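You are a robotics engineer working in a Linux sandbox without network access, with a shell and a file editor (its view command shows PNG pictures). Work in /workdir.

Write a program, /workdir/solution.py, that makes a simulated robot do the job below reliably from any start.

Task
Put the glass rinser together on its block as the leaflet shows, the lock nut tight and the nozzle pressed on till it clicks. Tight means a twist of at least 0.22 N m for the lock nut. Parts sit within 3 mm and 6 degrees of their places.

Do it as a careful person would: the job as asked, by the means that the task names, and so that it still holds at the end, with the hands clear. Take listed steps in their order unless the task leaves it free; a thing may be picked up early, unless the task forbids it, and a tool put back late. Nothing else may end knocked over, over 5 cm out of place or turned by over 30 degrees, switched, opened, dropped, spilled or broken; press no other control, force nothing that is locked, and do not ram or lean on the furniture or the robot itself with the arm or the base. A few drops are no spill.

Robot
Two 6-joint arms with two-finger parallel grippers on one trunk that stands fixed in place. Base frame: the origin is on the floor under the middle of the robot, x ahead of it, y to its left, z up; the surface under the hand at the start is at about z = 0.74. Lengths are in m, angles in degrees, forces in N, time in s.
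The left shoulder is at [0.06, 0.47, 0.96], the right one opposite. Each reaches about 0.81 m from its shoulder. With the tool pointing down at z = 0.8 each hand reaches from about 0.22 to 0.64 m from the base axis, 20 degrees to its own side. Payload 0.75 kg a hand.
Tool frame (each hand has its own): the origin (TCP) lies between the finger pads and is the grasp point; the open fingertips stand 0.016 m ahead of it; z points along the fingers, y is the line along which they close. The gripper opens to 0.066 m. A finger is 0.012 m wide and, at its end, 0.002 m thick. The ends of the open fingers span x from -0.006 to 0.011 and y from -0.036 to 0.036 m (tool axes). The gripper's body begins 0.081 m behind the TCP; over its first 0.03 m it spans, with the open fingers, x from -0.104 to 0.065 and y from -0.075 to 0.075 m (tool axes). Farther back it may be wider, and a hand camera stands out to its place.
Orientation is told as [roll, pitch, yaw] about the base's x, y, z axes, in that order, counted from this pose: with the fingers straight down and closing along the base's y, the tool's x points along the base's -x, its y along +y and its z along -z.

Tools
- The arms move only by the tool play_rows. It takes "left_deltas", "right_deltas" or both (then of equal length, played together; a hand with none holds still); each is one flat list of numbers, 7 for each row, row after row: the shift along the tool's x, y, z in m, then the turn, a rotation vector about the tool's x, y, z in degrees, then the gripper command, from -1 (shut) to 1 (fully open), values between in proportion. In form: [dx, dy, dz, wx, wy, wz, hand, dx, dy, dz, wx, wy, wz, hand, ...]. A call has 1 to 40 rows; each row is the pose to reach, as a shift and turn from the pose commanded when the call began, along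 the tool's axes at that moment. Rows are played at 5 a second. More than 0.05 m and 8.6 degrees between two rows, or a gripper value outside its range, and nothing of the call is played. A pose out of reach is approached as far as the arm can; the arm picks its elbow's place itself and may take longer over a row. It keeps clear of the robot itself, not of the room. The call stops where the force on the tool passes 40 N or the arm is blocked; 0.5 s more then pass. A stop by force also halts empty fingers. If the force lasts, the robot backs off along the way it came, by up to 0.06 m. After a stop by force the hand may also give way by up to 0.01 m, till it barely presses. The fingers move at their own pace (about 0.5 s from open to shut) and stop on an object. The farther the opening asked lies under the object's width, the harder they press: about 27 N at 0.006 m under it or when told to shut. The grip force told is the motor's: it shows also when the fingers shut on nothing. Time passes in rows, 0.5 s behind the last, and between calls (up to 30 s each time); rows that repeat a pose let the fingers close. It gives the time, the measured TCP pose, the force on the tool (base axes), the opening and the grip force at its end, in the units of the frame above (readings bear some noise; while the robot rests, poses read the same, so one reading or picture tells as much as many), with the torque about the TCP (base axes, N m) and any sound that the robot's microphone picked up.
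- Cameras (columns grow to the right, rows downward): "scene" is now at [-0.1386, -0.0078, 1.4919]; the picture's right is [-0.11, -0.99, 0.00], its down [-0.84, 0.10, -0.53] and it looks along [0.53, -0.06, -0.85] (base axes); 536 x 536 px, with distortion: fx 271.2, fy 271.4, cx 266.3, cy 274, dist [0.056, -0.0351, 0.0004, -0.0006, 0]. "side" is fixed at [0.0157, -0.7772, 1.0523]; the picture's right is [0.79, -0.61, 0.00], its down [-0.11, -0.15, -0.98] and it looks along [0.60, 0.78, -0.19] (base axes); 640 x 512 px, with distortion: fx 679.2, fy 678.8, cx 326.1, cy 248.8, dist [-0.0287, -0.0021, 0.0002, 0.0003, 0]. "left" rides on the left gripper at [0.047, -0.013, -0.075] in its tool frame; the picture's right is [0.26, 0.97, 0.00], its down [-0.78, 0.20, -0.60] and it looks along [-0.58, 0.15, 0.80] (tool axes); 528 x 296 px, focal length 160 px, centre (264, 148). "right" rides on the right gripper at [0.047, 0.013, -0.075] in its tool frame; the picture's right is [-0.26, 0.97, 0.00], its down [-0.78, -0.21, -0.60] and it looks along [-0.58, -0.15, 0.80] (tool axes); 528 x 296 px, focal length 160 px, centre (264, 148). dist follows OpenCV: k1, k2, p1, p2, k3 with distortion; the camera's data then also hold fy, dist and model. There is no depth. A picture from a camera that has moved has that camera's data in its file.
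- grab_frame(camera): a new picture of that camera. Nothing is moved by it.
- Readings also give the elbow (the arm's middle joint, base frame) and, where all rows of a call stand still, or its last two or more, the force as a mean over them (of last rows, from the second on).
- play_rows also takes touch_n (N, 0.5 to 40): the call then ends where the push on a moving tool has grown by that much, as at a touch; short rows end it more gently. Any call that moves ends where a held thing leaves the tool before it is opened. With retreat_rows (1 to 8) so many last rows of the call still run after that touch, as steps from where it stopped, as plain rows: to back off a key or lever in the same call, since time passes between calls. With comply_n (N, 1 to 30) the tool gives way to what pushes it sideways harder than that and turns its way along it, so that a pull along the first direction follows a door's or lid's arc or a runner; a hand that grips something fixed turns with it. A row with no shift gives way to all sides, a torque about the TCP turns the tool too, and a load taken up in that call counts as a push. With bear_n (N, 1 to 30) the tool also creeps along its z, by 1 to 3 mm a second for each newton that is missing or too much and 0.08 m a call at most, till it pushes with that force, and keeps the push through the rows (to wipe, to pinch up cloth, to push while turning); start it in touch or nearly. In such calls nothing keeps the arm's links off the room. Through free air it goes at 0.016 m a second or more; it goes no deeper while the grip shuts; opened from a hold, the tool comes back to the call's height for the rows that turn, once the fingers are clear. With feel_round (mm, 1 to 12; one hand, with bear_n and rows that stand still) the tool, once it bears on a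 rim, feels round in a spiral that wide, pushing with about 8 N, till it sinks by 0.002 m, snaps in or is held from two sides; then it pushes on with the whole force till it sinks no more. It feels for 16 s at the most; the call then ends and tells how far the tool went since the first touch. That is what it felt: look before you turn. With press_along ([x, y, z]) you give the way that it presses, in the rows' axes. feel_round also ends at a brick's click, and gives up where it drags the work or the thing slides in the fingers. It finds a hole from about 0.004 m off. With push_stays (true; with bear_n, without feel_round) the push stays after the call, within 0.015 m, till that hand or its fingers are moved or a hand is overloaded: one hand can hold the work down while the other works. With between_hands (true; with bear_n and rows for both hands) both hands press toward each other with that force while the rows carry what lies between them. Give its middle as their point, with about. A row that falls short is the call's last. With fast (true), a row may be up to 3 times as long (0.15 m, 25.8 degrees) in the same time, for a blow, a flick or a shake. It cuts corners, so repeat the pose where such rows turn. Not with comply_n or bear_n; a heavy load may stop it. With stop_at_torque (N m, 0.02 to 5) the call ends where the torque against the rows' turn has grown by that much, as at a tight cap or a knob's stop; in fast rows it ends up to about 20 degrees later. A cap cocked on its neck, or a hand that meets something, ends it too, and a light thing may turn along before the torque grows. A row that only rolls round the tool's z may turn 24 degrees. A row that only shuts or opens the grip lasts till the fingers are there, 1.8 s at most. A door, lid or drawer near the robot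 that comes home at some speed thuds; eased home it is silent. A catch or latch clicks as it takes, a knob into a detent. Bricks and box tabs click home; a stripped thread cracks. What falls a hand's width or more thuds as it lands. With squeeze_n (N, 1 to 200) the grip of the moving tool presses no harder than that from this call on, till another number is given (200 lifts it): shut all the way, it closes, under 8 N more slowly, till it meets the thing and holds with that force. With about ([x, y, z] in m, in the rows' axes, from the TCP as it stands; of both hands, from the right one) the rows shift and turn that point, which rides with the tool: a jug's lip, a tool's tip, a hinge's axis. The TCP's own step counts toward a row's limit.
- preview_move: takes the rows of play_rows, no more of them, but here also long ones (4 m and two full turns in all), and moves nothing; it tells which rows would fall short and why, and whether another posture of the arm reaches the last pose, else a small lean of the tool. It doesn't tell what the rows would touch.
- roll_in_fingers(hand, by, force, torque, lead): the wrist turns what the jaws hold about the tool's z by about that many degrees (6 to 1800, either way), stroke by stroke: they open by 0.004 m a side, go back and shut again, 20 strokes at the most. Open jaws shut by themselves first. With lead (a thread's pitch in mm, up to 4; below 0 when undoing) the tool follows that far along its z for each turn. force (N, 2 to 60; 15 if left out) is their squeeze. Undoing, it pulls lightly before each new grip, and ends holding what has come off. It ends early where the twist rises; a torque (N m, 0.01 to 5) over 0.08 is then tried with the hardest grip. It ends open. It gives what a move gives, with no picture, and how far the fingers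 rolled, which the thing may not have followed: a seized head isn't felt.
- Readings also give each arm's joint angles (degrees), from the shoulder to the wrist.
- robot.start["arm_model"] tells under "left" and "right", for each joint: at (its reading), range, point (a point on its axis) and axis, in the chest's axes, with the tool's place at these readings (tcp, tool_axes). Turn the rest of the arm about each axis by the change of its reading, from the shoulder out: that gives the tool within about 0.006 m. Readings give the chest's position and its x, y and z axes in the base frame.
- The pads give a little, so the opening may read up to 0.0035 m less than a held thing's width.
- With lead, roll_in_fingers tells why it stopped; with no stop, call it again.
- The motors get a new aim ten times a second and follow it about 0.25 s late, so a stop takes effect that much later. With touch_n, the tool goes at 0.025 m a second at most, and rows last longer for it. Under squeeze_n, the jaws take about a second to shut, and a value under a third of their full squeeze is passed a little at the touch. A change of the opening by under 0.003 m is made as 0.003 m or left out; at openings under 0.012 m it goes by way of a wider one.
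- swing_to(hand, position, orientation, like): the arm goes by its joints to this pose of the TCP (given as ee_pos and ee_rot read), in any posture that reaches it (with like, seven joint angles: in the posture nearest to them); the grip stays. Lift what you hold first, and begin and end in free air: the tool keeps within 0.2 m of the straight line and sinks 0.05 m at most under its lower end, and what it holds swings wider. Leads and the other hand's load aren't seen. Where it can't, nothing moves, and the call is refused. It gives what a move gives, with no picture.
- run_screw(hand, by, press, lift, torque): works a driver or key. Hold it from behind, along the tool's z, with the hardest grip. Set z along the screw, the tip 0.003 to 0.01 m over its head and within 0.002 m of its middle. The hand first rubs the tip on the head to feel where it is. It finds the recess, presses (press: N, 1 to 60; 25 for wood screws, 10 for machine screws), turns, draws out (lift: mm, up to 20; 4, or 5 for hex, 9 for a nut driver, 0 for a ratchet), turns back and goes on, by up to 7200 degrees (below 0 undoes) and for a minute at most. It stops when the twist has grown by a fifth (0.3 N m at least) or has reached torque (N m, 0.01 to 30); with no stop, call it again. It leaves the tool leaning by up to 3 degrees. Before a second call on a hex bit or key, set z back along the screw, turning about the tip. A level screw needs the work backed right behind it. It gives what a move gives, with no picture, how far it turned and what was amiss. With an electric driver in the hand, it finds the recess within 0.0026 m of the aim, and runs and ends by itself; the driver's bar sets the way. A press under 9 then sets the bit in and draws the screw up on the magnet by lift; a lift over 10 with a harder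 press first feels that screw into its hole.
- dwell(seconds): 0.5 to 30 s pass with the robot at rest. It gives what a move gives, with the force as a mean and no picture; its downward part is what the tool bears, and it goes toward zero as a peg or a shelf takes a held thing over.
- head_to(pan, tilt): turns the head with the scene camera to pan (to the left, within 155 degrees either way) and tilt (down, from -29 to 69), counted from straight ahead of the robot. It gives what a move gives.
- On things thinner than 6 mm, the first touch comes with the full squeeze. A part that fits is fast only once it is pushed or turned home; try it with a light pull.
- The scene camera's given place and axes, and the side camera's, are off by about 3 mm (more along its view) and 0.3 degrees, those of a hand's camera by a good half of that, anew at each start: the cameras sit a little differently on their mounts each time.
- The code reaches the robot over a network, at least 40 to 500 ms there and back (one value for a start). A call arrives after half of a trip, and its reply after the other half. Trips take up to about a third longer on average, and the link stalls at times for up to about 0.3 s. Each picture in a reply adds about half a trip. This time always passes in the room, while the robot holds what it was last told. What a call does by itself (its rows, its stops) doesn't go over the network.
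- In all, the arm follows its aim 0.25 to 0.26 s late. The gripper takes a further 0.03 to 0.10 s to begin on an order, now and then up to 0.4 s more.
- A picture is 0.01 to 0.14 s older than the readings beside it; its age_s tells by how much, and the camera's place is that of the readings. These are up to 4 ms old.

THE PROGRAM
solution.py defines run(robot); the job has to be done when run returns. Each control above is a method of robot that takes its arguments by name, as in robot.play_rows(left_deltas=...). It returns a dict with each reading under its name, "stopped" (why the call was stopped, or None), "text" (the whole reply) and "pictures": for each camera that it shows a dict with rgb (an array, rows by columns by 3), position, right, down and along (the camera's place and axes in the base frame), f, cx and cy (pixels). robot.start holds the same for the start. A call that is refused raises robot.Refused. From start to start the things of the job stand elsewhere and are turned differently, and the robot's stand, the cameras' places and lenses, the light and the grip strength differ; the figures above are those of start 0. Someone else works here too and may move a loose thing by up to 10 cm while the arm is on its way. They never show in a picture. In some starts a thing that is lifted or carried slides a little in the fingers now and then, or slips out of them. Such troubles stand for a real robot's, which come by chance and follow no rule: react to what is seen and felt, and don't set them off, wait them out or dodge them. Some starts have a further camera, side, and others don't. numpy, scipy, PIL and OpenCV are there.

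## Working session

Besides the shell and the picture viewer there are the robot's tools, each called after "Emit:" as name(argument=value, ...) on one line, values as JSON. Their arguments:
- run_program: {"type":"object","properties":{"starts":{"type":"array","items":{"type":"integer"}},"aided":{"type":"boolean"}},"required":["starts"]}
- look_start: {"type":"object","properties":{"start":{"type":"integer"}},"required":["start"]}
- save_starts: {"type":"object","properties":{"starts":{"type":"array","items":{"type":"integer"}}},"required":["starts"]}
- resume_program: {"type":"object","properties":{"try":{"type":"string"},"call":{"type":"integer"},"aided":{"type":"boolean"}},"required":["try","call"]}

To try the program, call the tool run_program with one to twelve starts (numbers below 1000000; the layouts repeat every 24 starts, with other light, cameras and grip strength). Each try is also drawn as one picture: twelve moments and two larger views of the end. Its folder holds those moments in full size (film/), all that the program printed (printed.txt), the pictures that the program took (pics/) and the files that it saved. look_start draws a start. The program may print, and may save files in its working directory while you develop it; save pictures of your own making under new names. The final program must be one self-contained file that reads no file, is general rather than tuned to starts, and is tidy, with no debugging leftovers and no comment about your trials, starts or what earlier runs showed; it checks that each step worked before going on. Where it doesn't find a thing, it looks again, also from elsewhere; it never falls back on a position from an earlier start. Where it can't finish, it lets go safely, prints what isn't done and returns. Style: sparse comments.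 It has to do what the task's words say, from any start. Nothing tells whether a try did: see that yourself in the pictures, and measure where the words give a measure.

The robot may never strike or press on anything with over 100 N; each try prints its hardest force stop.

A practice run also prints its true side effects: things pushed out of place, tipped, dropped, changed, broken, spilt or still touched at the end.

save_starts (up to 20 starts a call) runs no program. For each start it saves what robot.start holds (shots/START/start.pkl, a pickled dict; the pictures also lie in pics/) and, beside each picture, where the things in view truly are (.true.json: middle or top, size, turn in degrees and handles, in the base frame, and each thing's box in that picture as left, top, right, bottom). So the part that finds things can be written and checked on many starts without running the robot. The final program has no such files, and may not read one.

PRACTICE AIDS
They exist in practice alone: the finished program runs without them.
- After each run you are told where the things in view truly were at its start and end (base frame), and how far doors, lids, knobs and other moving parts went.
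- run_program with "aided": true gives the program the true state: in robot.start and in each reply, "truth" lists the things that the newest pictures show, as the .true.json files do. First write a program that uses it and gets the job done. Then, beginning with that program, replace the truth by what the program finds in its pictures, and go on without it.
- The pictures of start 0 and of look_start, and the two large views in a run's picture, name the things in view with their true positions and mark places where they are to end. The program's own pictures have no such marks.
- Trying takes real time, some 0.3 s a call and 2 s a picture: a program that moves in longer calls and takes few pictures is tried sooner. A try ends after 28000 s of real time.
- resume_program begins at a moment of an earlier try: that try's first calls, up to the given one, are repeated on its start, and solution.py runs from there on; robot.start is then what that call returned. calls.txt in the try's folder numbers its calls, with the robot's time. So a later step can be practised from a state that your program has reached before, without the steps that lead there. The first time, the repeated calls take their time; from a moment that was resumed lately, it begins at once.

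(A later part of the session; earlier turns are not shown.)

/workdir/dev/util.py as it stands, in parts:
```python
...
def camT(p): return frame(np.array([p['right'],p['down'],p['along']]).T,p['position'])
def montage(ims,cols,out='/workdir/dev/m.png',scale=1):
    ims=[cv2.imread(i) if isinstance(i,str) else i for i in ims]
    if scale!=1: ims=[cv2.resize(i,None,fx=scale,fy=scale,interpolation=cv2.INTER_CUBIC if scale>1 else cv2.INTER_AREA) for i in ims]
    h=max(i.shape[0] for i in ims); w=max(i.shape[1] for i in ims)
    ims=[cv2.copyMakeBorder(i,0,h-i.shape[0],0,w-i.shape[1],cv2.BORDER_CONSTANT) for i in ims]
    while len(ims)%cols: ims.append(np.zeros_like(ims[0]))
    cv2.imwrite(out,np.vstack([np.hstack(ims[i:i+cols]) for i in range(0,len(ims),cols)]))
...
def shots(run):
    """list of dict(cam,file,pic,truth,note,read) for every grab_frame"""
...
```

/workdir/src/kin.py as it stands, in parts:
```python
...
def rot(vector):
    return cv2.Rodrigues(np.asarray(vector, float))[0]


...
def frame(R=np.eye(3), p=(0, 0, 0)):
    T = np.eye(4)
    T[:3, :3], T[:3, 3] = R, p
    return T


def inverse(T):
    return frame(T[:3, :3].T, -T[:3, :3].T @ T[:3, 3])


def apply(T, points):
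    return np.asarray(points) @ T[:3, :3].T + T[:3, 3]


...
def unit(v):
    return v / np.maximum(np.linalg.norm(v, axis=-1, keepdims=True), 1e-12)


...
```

View /workdir/dev/m1.png

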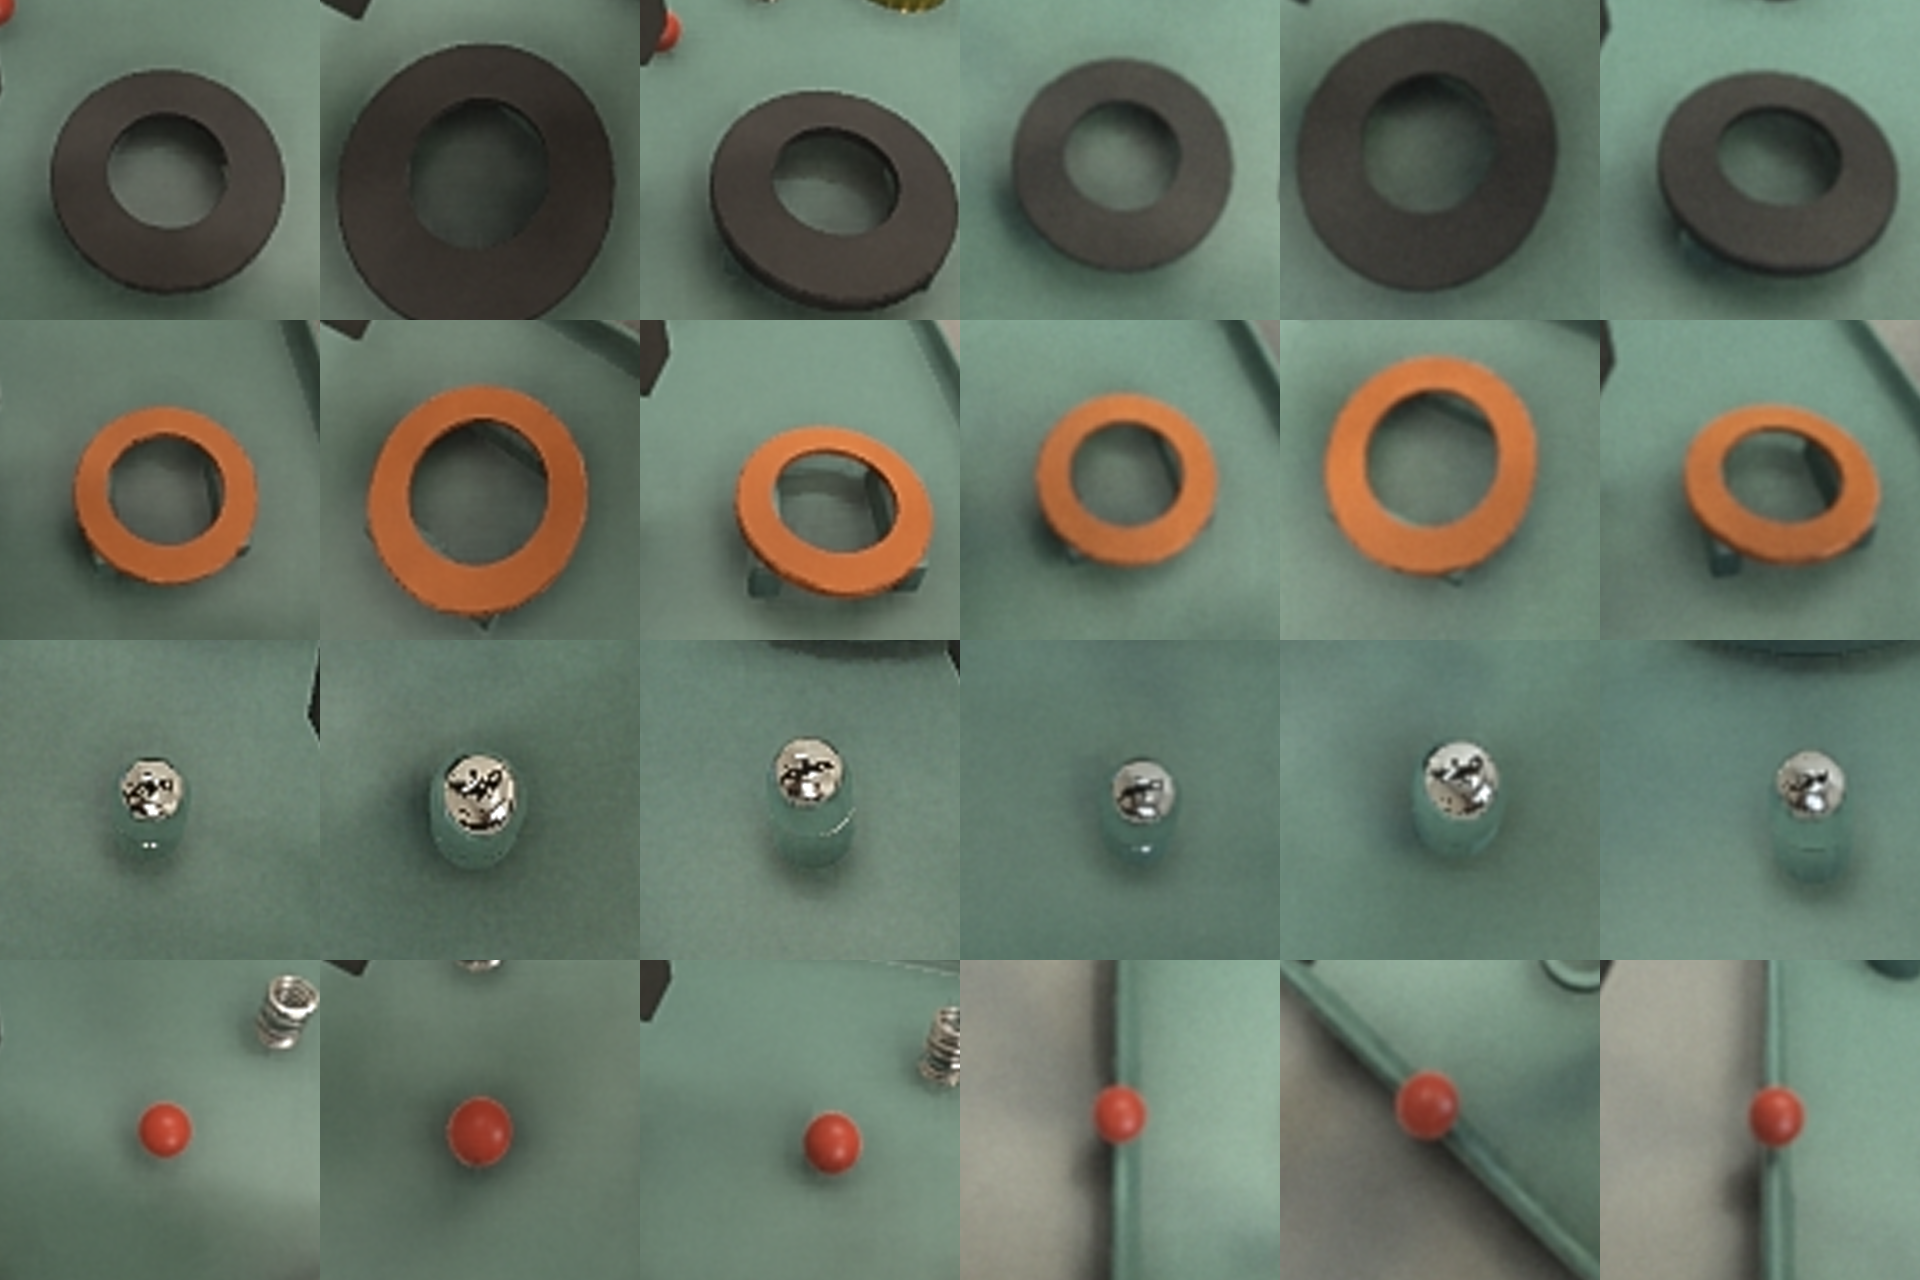

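View /workdir/dev/m2.png

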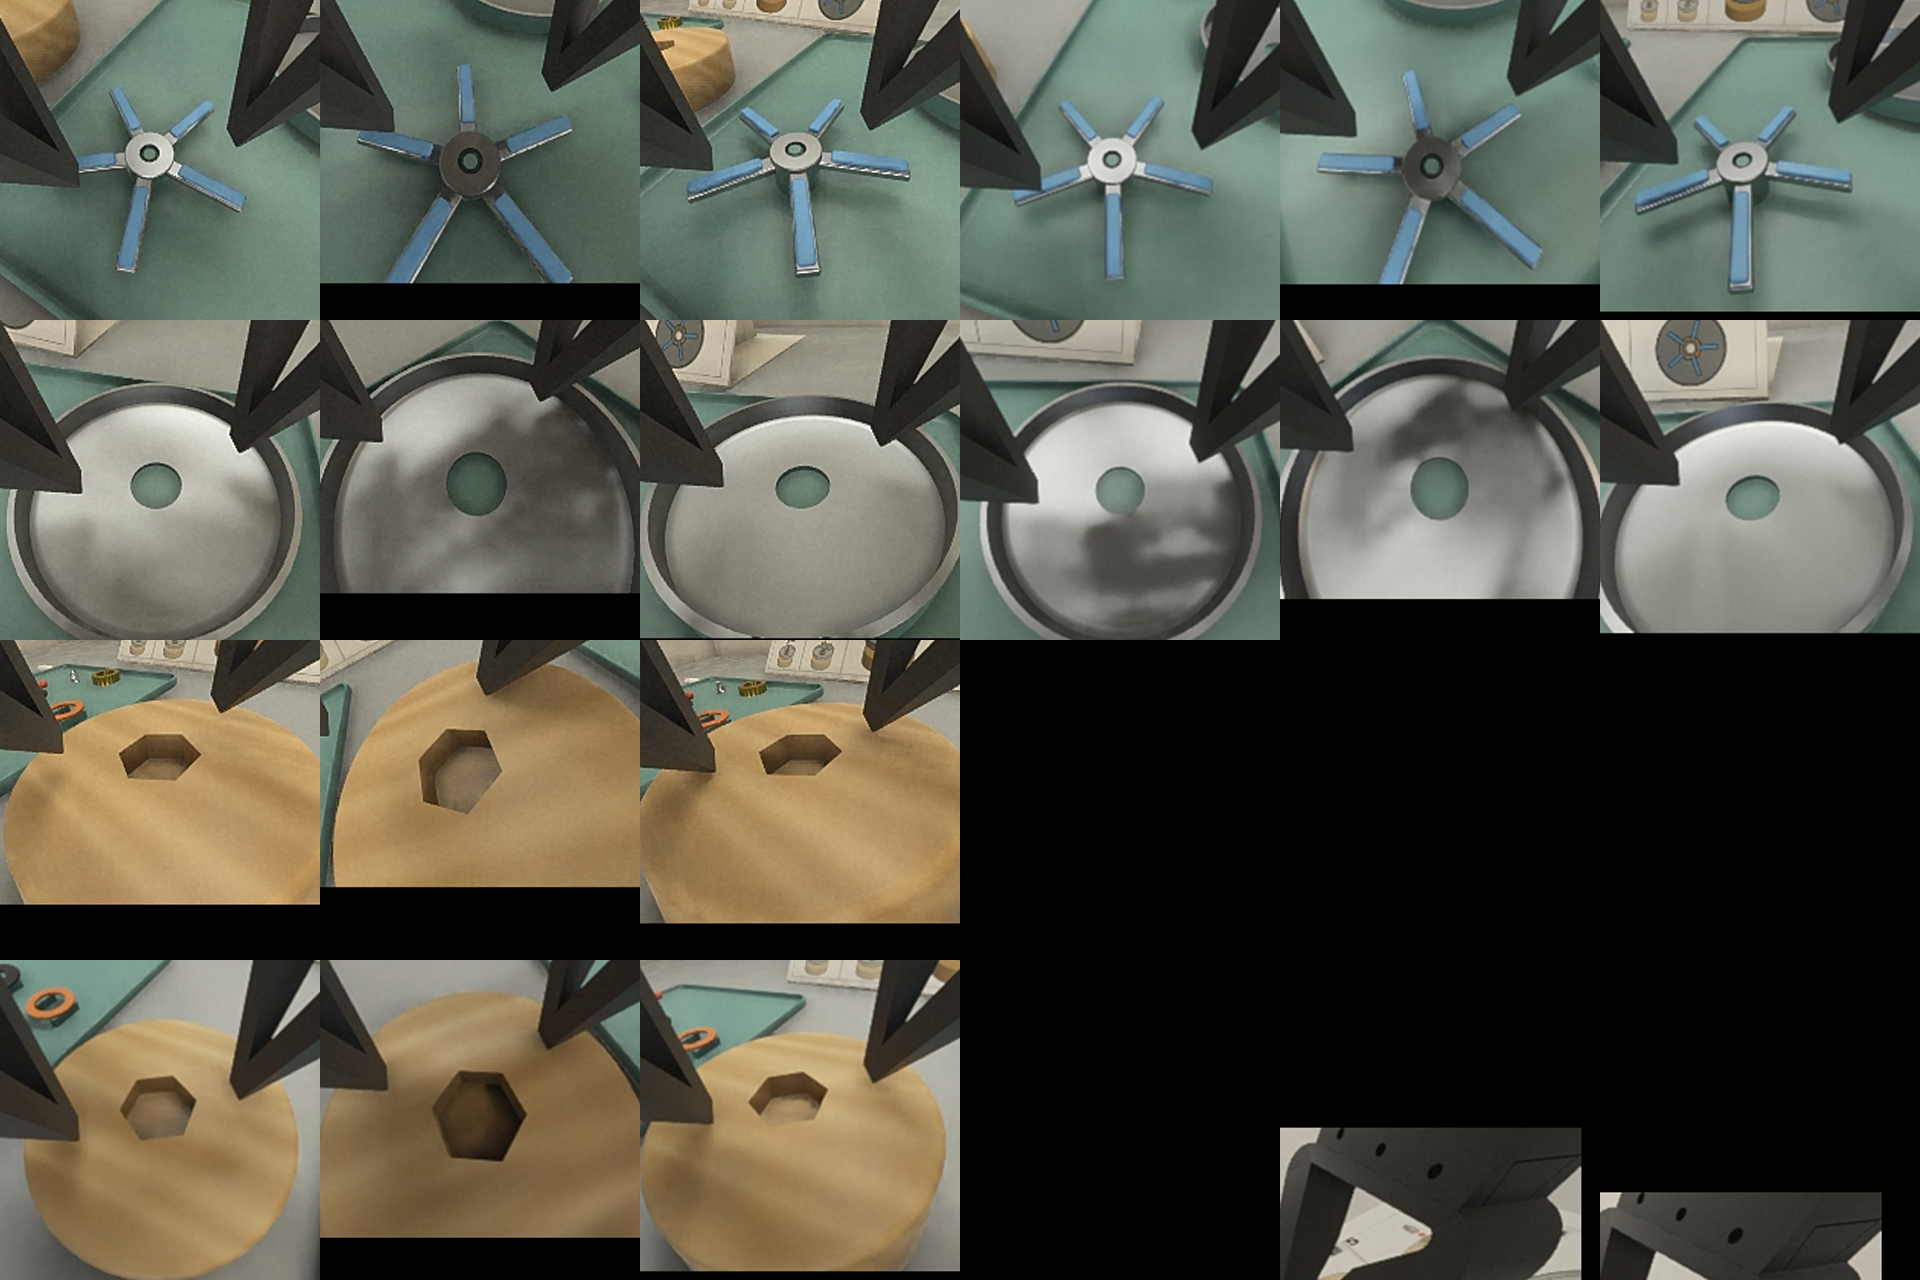

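View /workdir/dev/m.png

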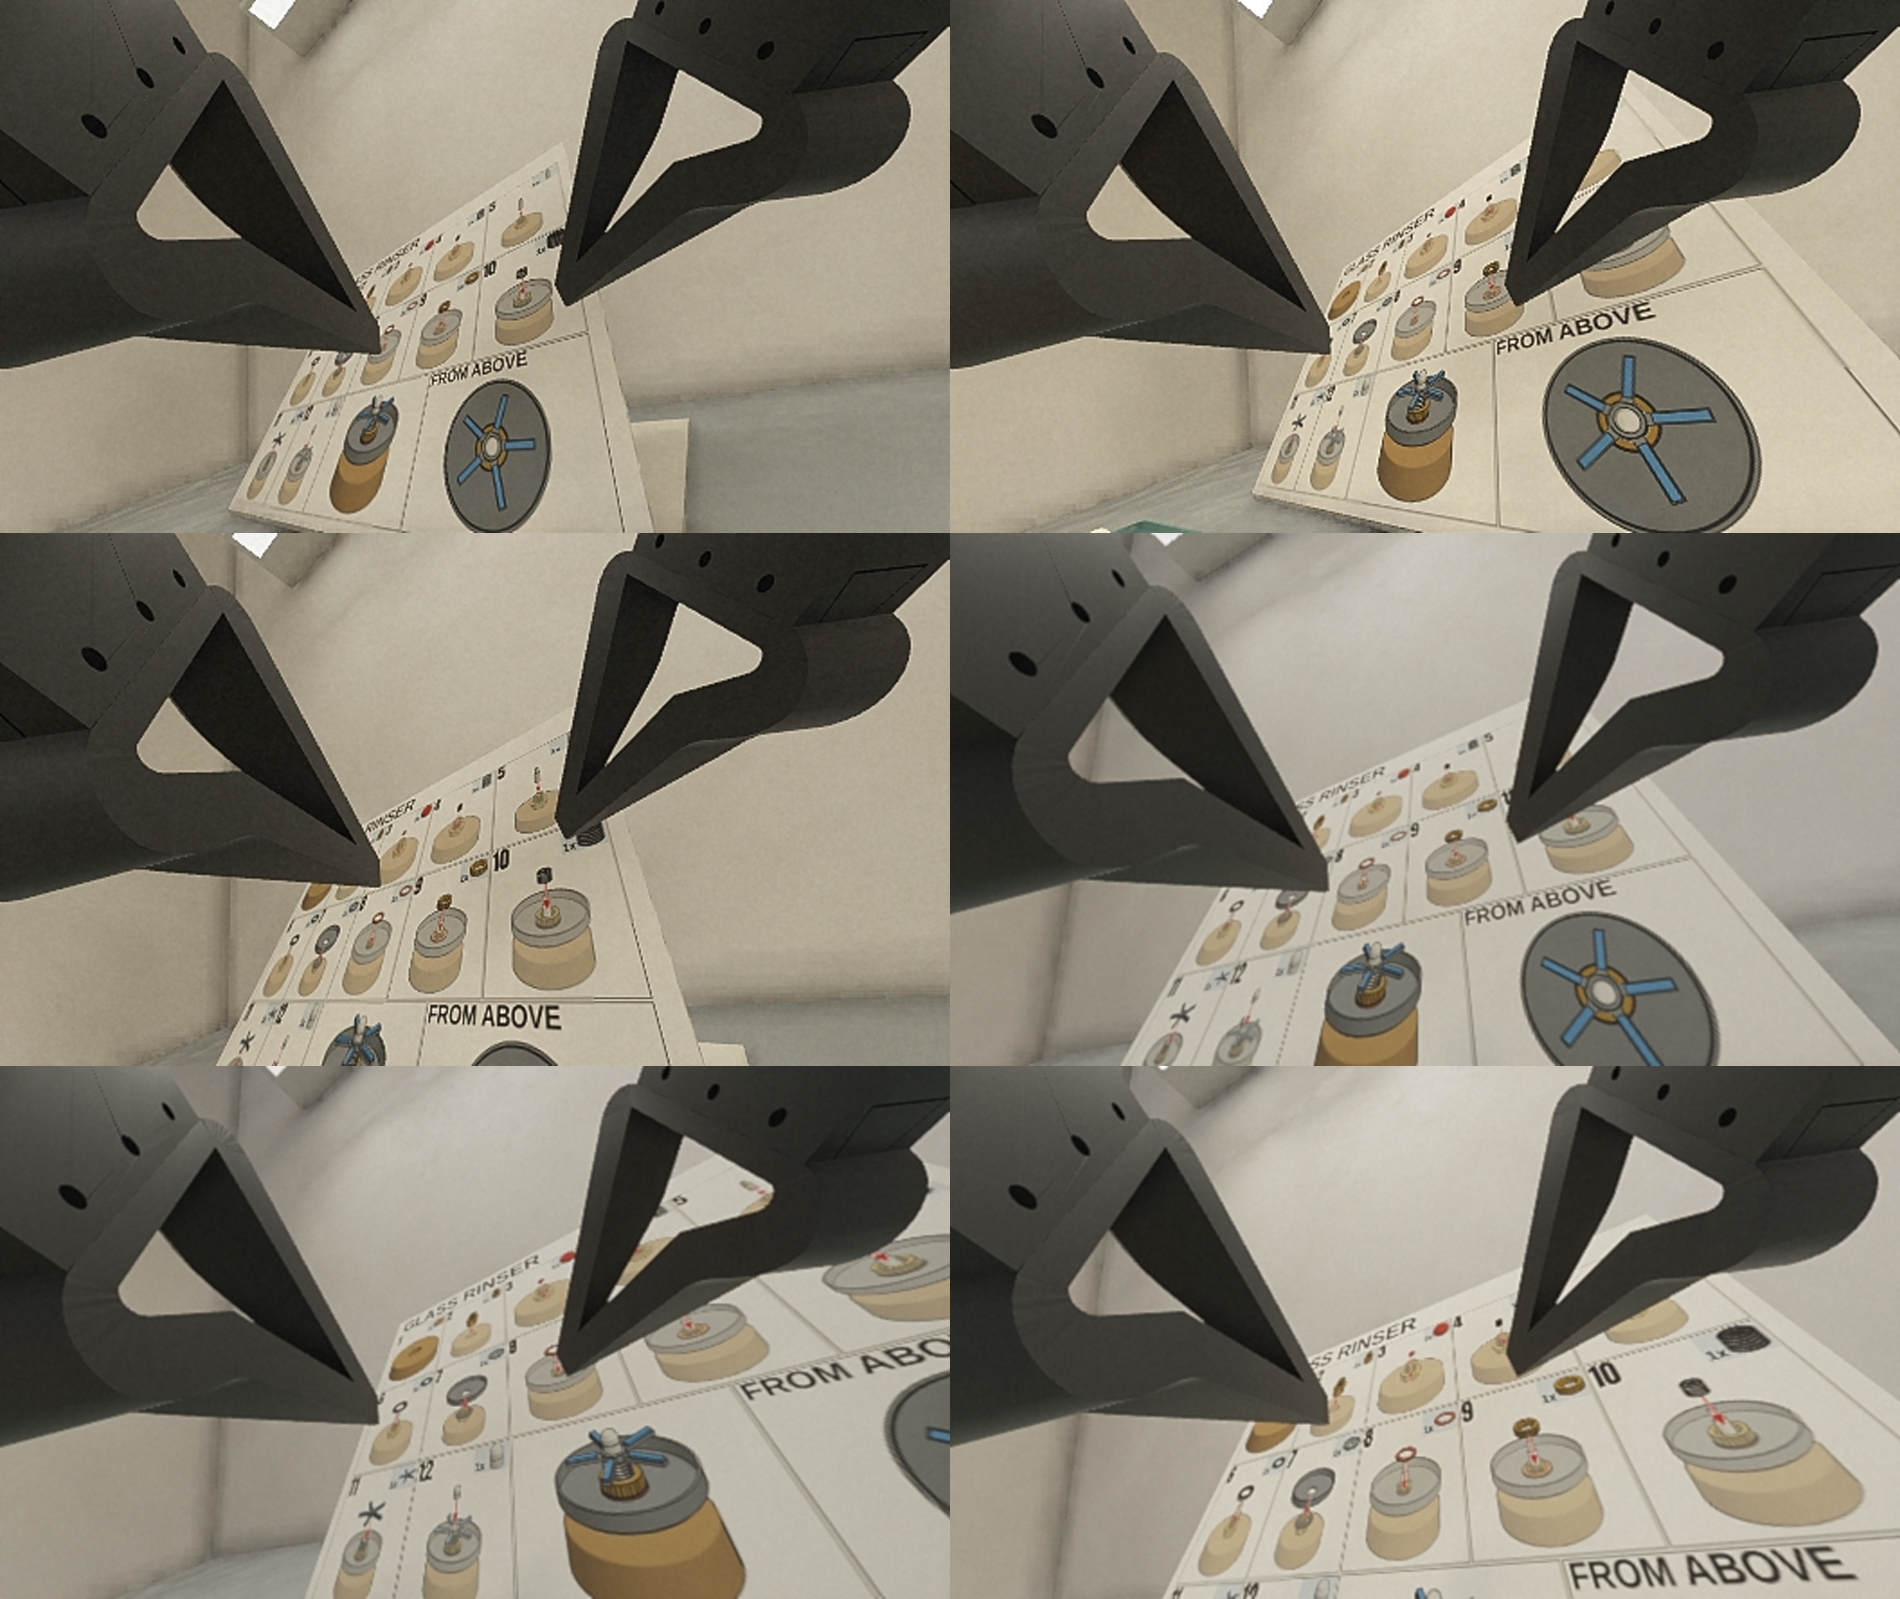

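```bash
cd /workdir/dev; cat > fit0.py <<'E'
from util import *
from scipy.optimize import least_squares
class Pic:
    def __init__(s,file,p):
        s.bgr=cv2.imread(file); s.p=p; s.f=p['f']; s.c=np.array([p['cx'],p['cy']]); s.C=camT(p)
        im=cv2.GaussianBlur(s.bgr.astype(np.float32),(0,0),0.6)
        s.gx=cv2.Scharr(im,-1,1,0)/32; s.gy=cv2.Scharr(im,-1,0,1)/32
        s.mask=np.zeros(im.shape[:2],bool)
    def px(s,x):
        u=x[...,:2]/np.maximum(x[...,2:],1e-3)
        if 'dist' in s.p:
            k=s.p['dist']; r2=(u**2).sum(-1,keepdims=True); a,b=u[...,:1],u[...,1:]
            u=u*(1+k[0]*r2+k[1]*r2**2)+np.concatenate([2*k[2]*a*b+k[3]*(r2+2*a*a),k[2]*(r2+2*b*b)+2*k[3]*a*b],-1)
            return u*[s.f,s.p['fy']]+s.c-OFF
        return u*s.f+s.c-OFF
    def profile(s,uv,n,d):
        g=(uv[:,None]+n[:,None]*d[None,:,None]).astype(np.float32)
        gx=cv2.remap(s.gx,g,None,cv2.INTER_CUBIC); gy=cv2.remap(s.gy,g,None,cv2.INTER_CUBIC)
        return gx*n[:,None,:1]+gy*n[:,None,1:]
OFF=0.5
def ring(r,z,n=48,c=(0,0)):
    a=np.arange(n)*2*np.pi/n
    return np.c_[c[0]+r*np.cos(a),c[1]+r*np.sin(a),np.full(n,z)],np.c_[-np.sin(a),np.cos(a),np.zeros(n)]
def line(a,b,n=10):
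    a,b=np.array(a,float),np.array(b,float); t=(np.arange(n)+.5)/n
    return a+t[:,None]*(b-a),np.tile(unit(b-a),(n,1))
def limbs(r,z0,z1,eye,n=8):
    d=np.hypot(*eye[:2]); a=np.arctan2(eye[1],eye[0]); b=np.arccos(min(1,r/d))
    return cat([line([r*np.cos(a+k*b),r*np.sin(a+k*b),z0],[r*np.cos(a+k*b),r*np.sin(a+k*b),z1],n) for k in (-1,1)])
def cat(L): return np.vstack([l[0] for l in L]),np.vstack([l[1] for l in L])
def hidden(P,eye,solids,e=2e-4):
    out=np.zeros(len(P),bool); D=eye-P; dz=np.where(abs(D[:,2])<1e-9,1e-9,D[:,2])
    tc=-(P[:,:2]*D[:,:2]).sum(1)/np.maximum((D[:,:2]**2).sum(1),1e-12)
    rad=lambda t:np.linalg.norm(P[:,:2]+t[:,None]*D[:,:2],axis=1)
    for ri,ro,z0,z1 in solids:
        a,b=(z0+e-P[:,2])/dz,(z1-e-P[:,2])/dz; t0=np.clip(np.minimum(a,b),0,1); t1=np.clip(np.maximum(a,b),0,1)
        out|=(t1>t0)&(rad(np.clip(tc,t0,t1))<ro-e)&(np.maximum(rad(t0),rad(t1))>ri+e)
    return out
def search(pic,C,P,Tn,rng,chan=None,thr=3):
    Ci=inverse(C); x=apply(Ci,P); uv=pic.px(x); t=unit(pic.px(apply(Ci,P+1e-4*Tn))-uv); n=np.c_[t[:,1],-t[:,0]]
    h,w=pic.mask.shape; ok=(x[:,2]>0.01)&(uv[:,0]>3)&(uv[:,0]<w-4)&(uv[:,1]>3)&(uv[:,1]<h-4)
    iu=np.clip(uv,0,[w-1,h-1]).round().astype(int); ok&=~pic.mask[iu[:,1],iu[:,0]]
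    d=np.arange(-rng-.5,rng+.51,.5); g=pic.profile(uv,n,d); m=np.linalg.norm(g,axis=2) if chan is None else abs(g@chan)
    pk=(m[:,1:-1]>=m[:,:-2])&(m[:,1:-1]>m[:,2:]); sc=m[:,1:-1]*pk*np.exp(-.5*(d[1:-1]/rng)**2); j=sc.argmax(1)+1; i=np.arange(len(P))
    a,b,c=m[i,j-1],m[i,j],m[i,j+1]; off=d[j]+.25*(a-c)/np.minimum(a-2*b+c,-1e-6)
    ok&=sc.max(1)>thr
    return uv+n*off[:,None],n,ok
def draw(pic,C,P,sc=3,im=None,col=(255,0,255)):
    if im is None: im=cv2.resize(pic.bgr,None,fx=sc,fy=sc,interpolation=cv2.INTER_CUBIC)
    x=apply(inverse(C),P); 
    for u in (pic.px(x[x[:,2]>0.01])+.5)*sc-.5:
        if abs(u).max()<1e4: cv2.circle(im,tuple((u*8).round().astype(int)),8,col,-1,cv2.LINE_AA,3)
    return im
def twist(v): return frame(rot(v[3:6]),v[:3])
E
cat > a4.py <<'E'
from fit0 import *
# finger masks for open grip: dark in most pictures
for h in ('left','right'):
    ims=np.array([cv2.imread(s['file']).max(2) for r in ('005_start0','005_start1','005_start2','005_start4','007_start7','007_start14') for s in shots(r)[10:] if s['cam']==h])
    m=(np.percentile(ims,12,axis=0)<62).astype(np.uint8); m=cv2.dilate(cv2.morphologyEx(m,cv2.MORPH_CLOSE,np.ones((25,25))),np.ones((7,7)))
    m[:70]=0
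    cv2.imwrite(f'mask_{h}.png',m*255)
montage(['mask_left.png','mask_right.png'],2)
E
python3 a4.py
```

```text
(no output)
```

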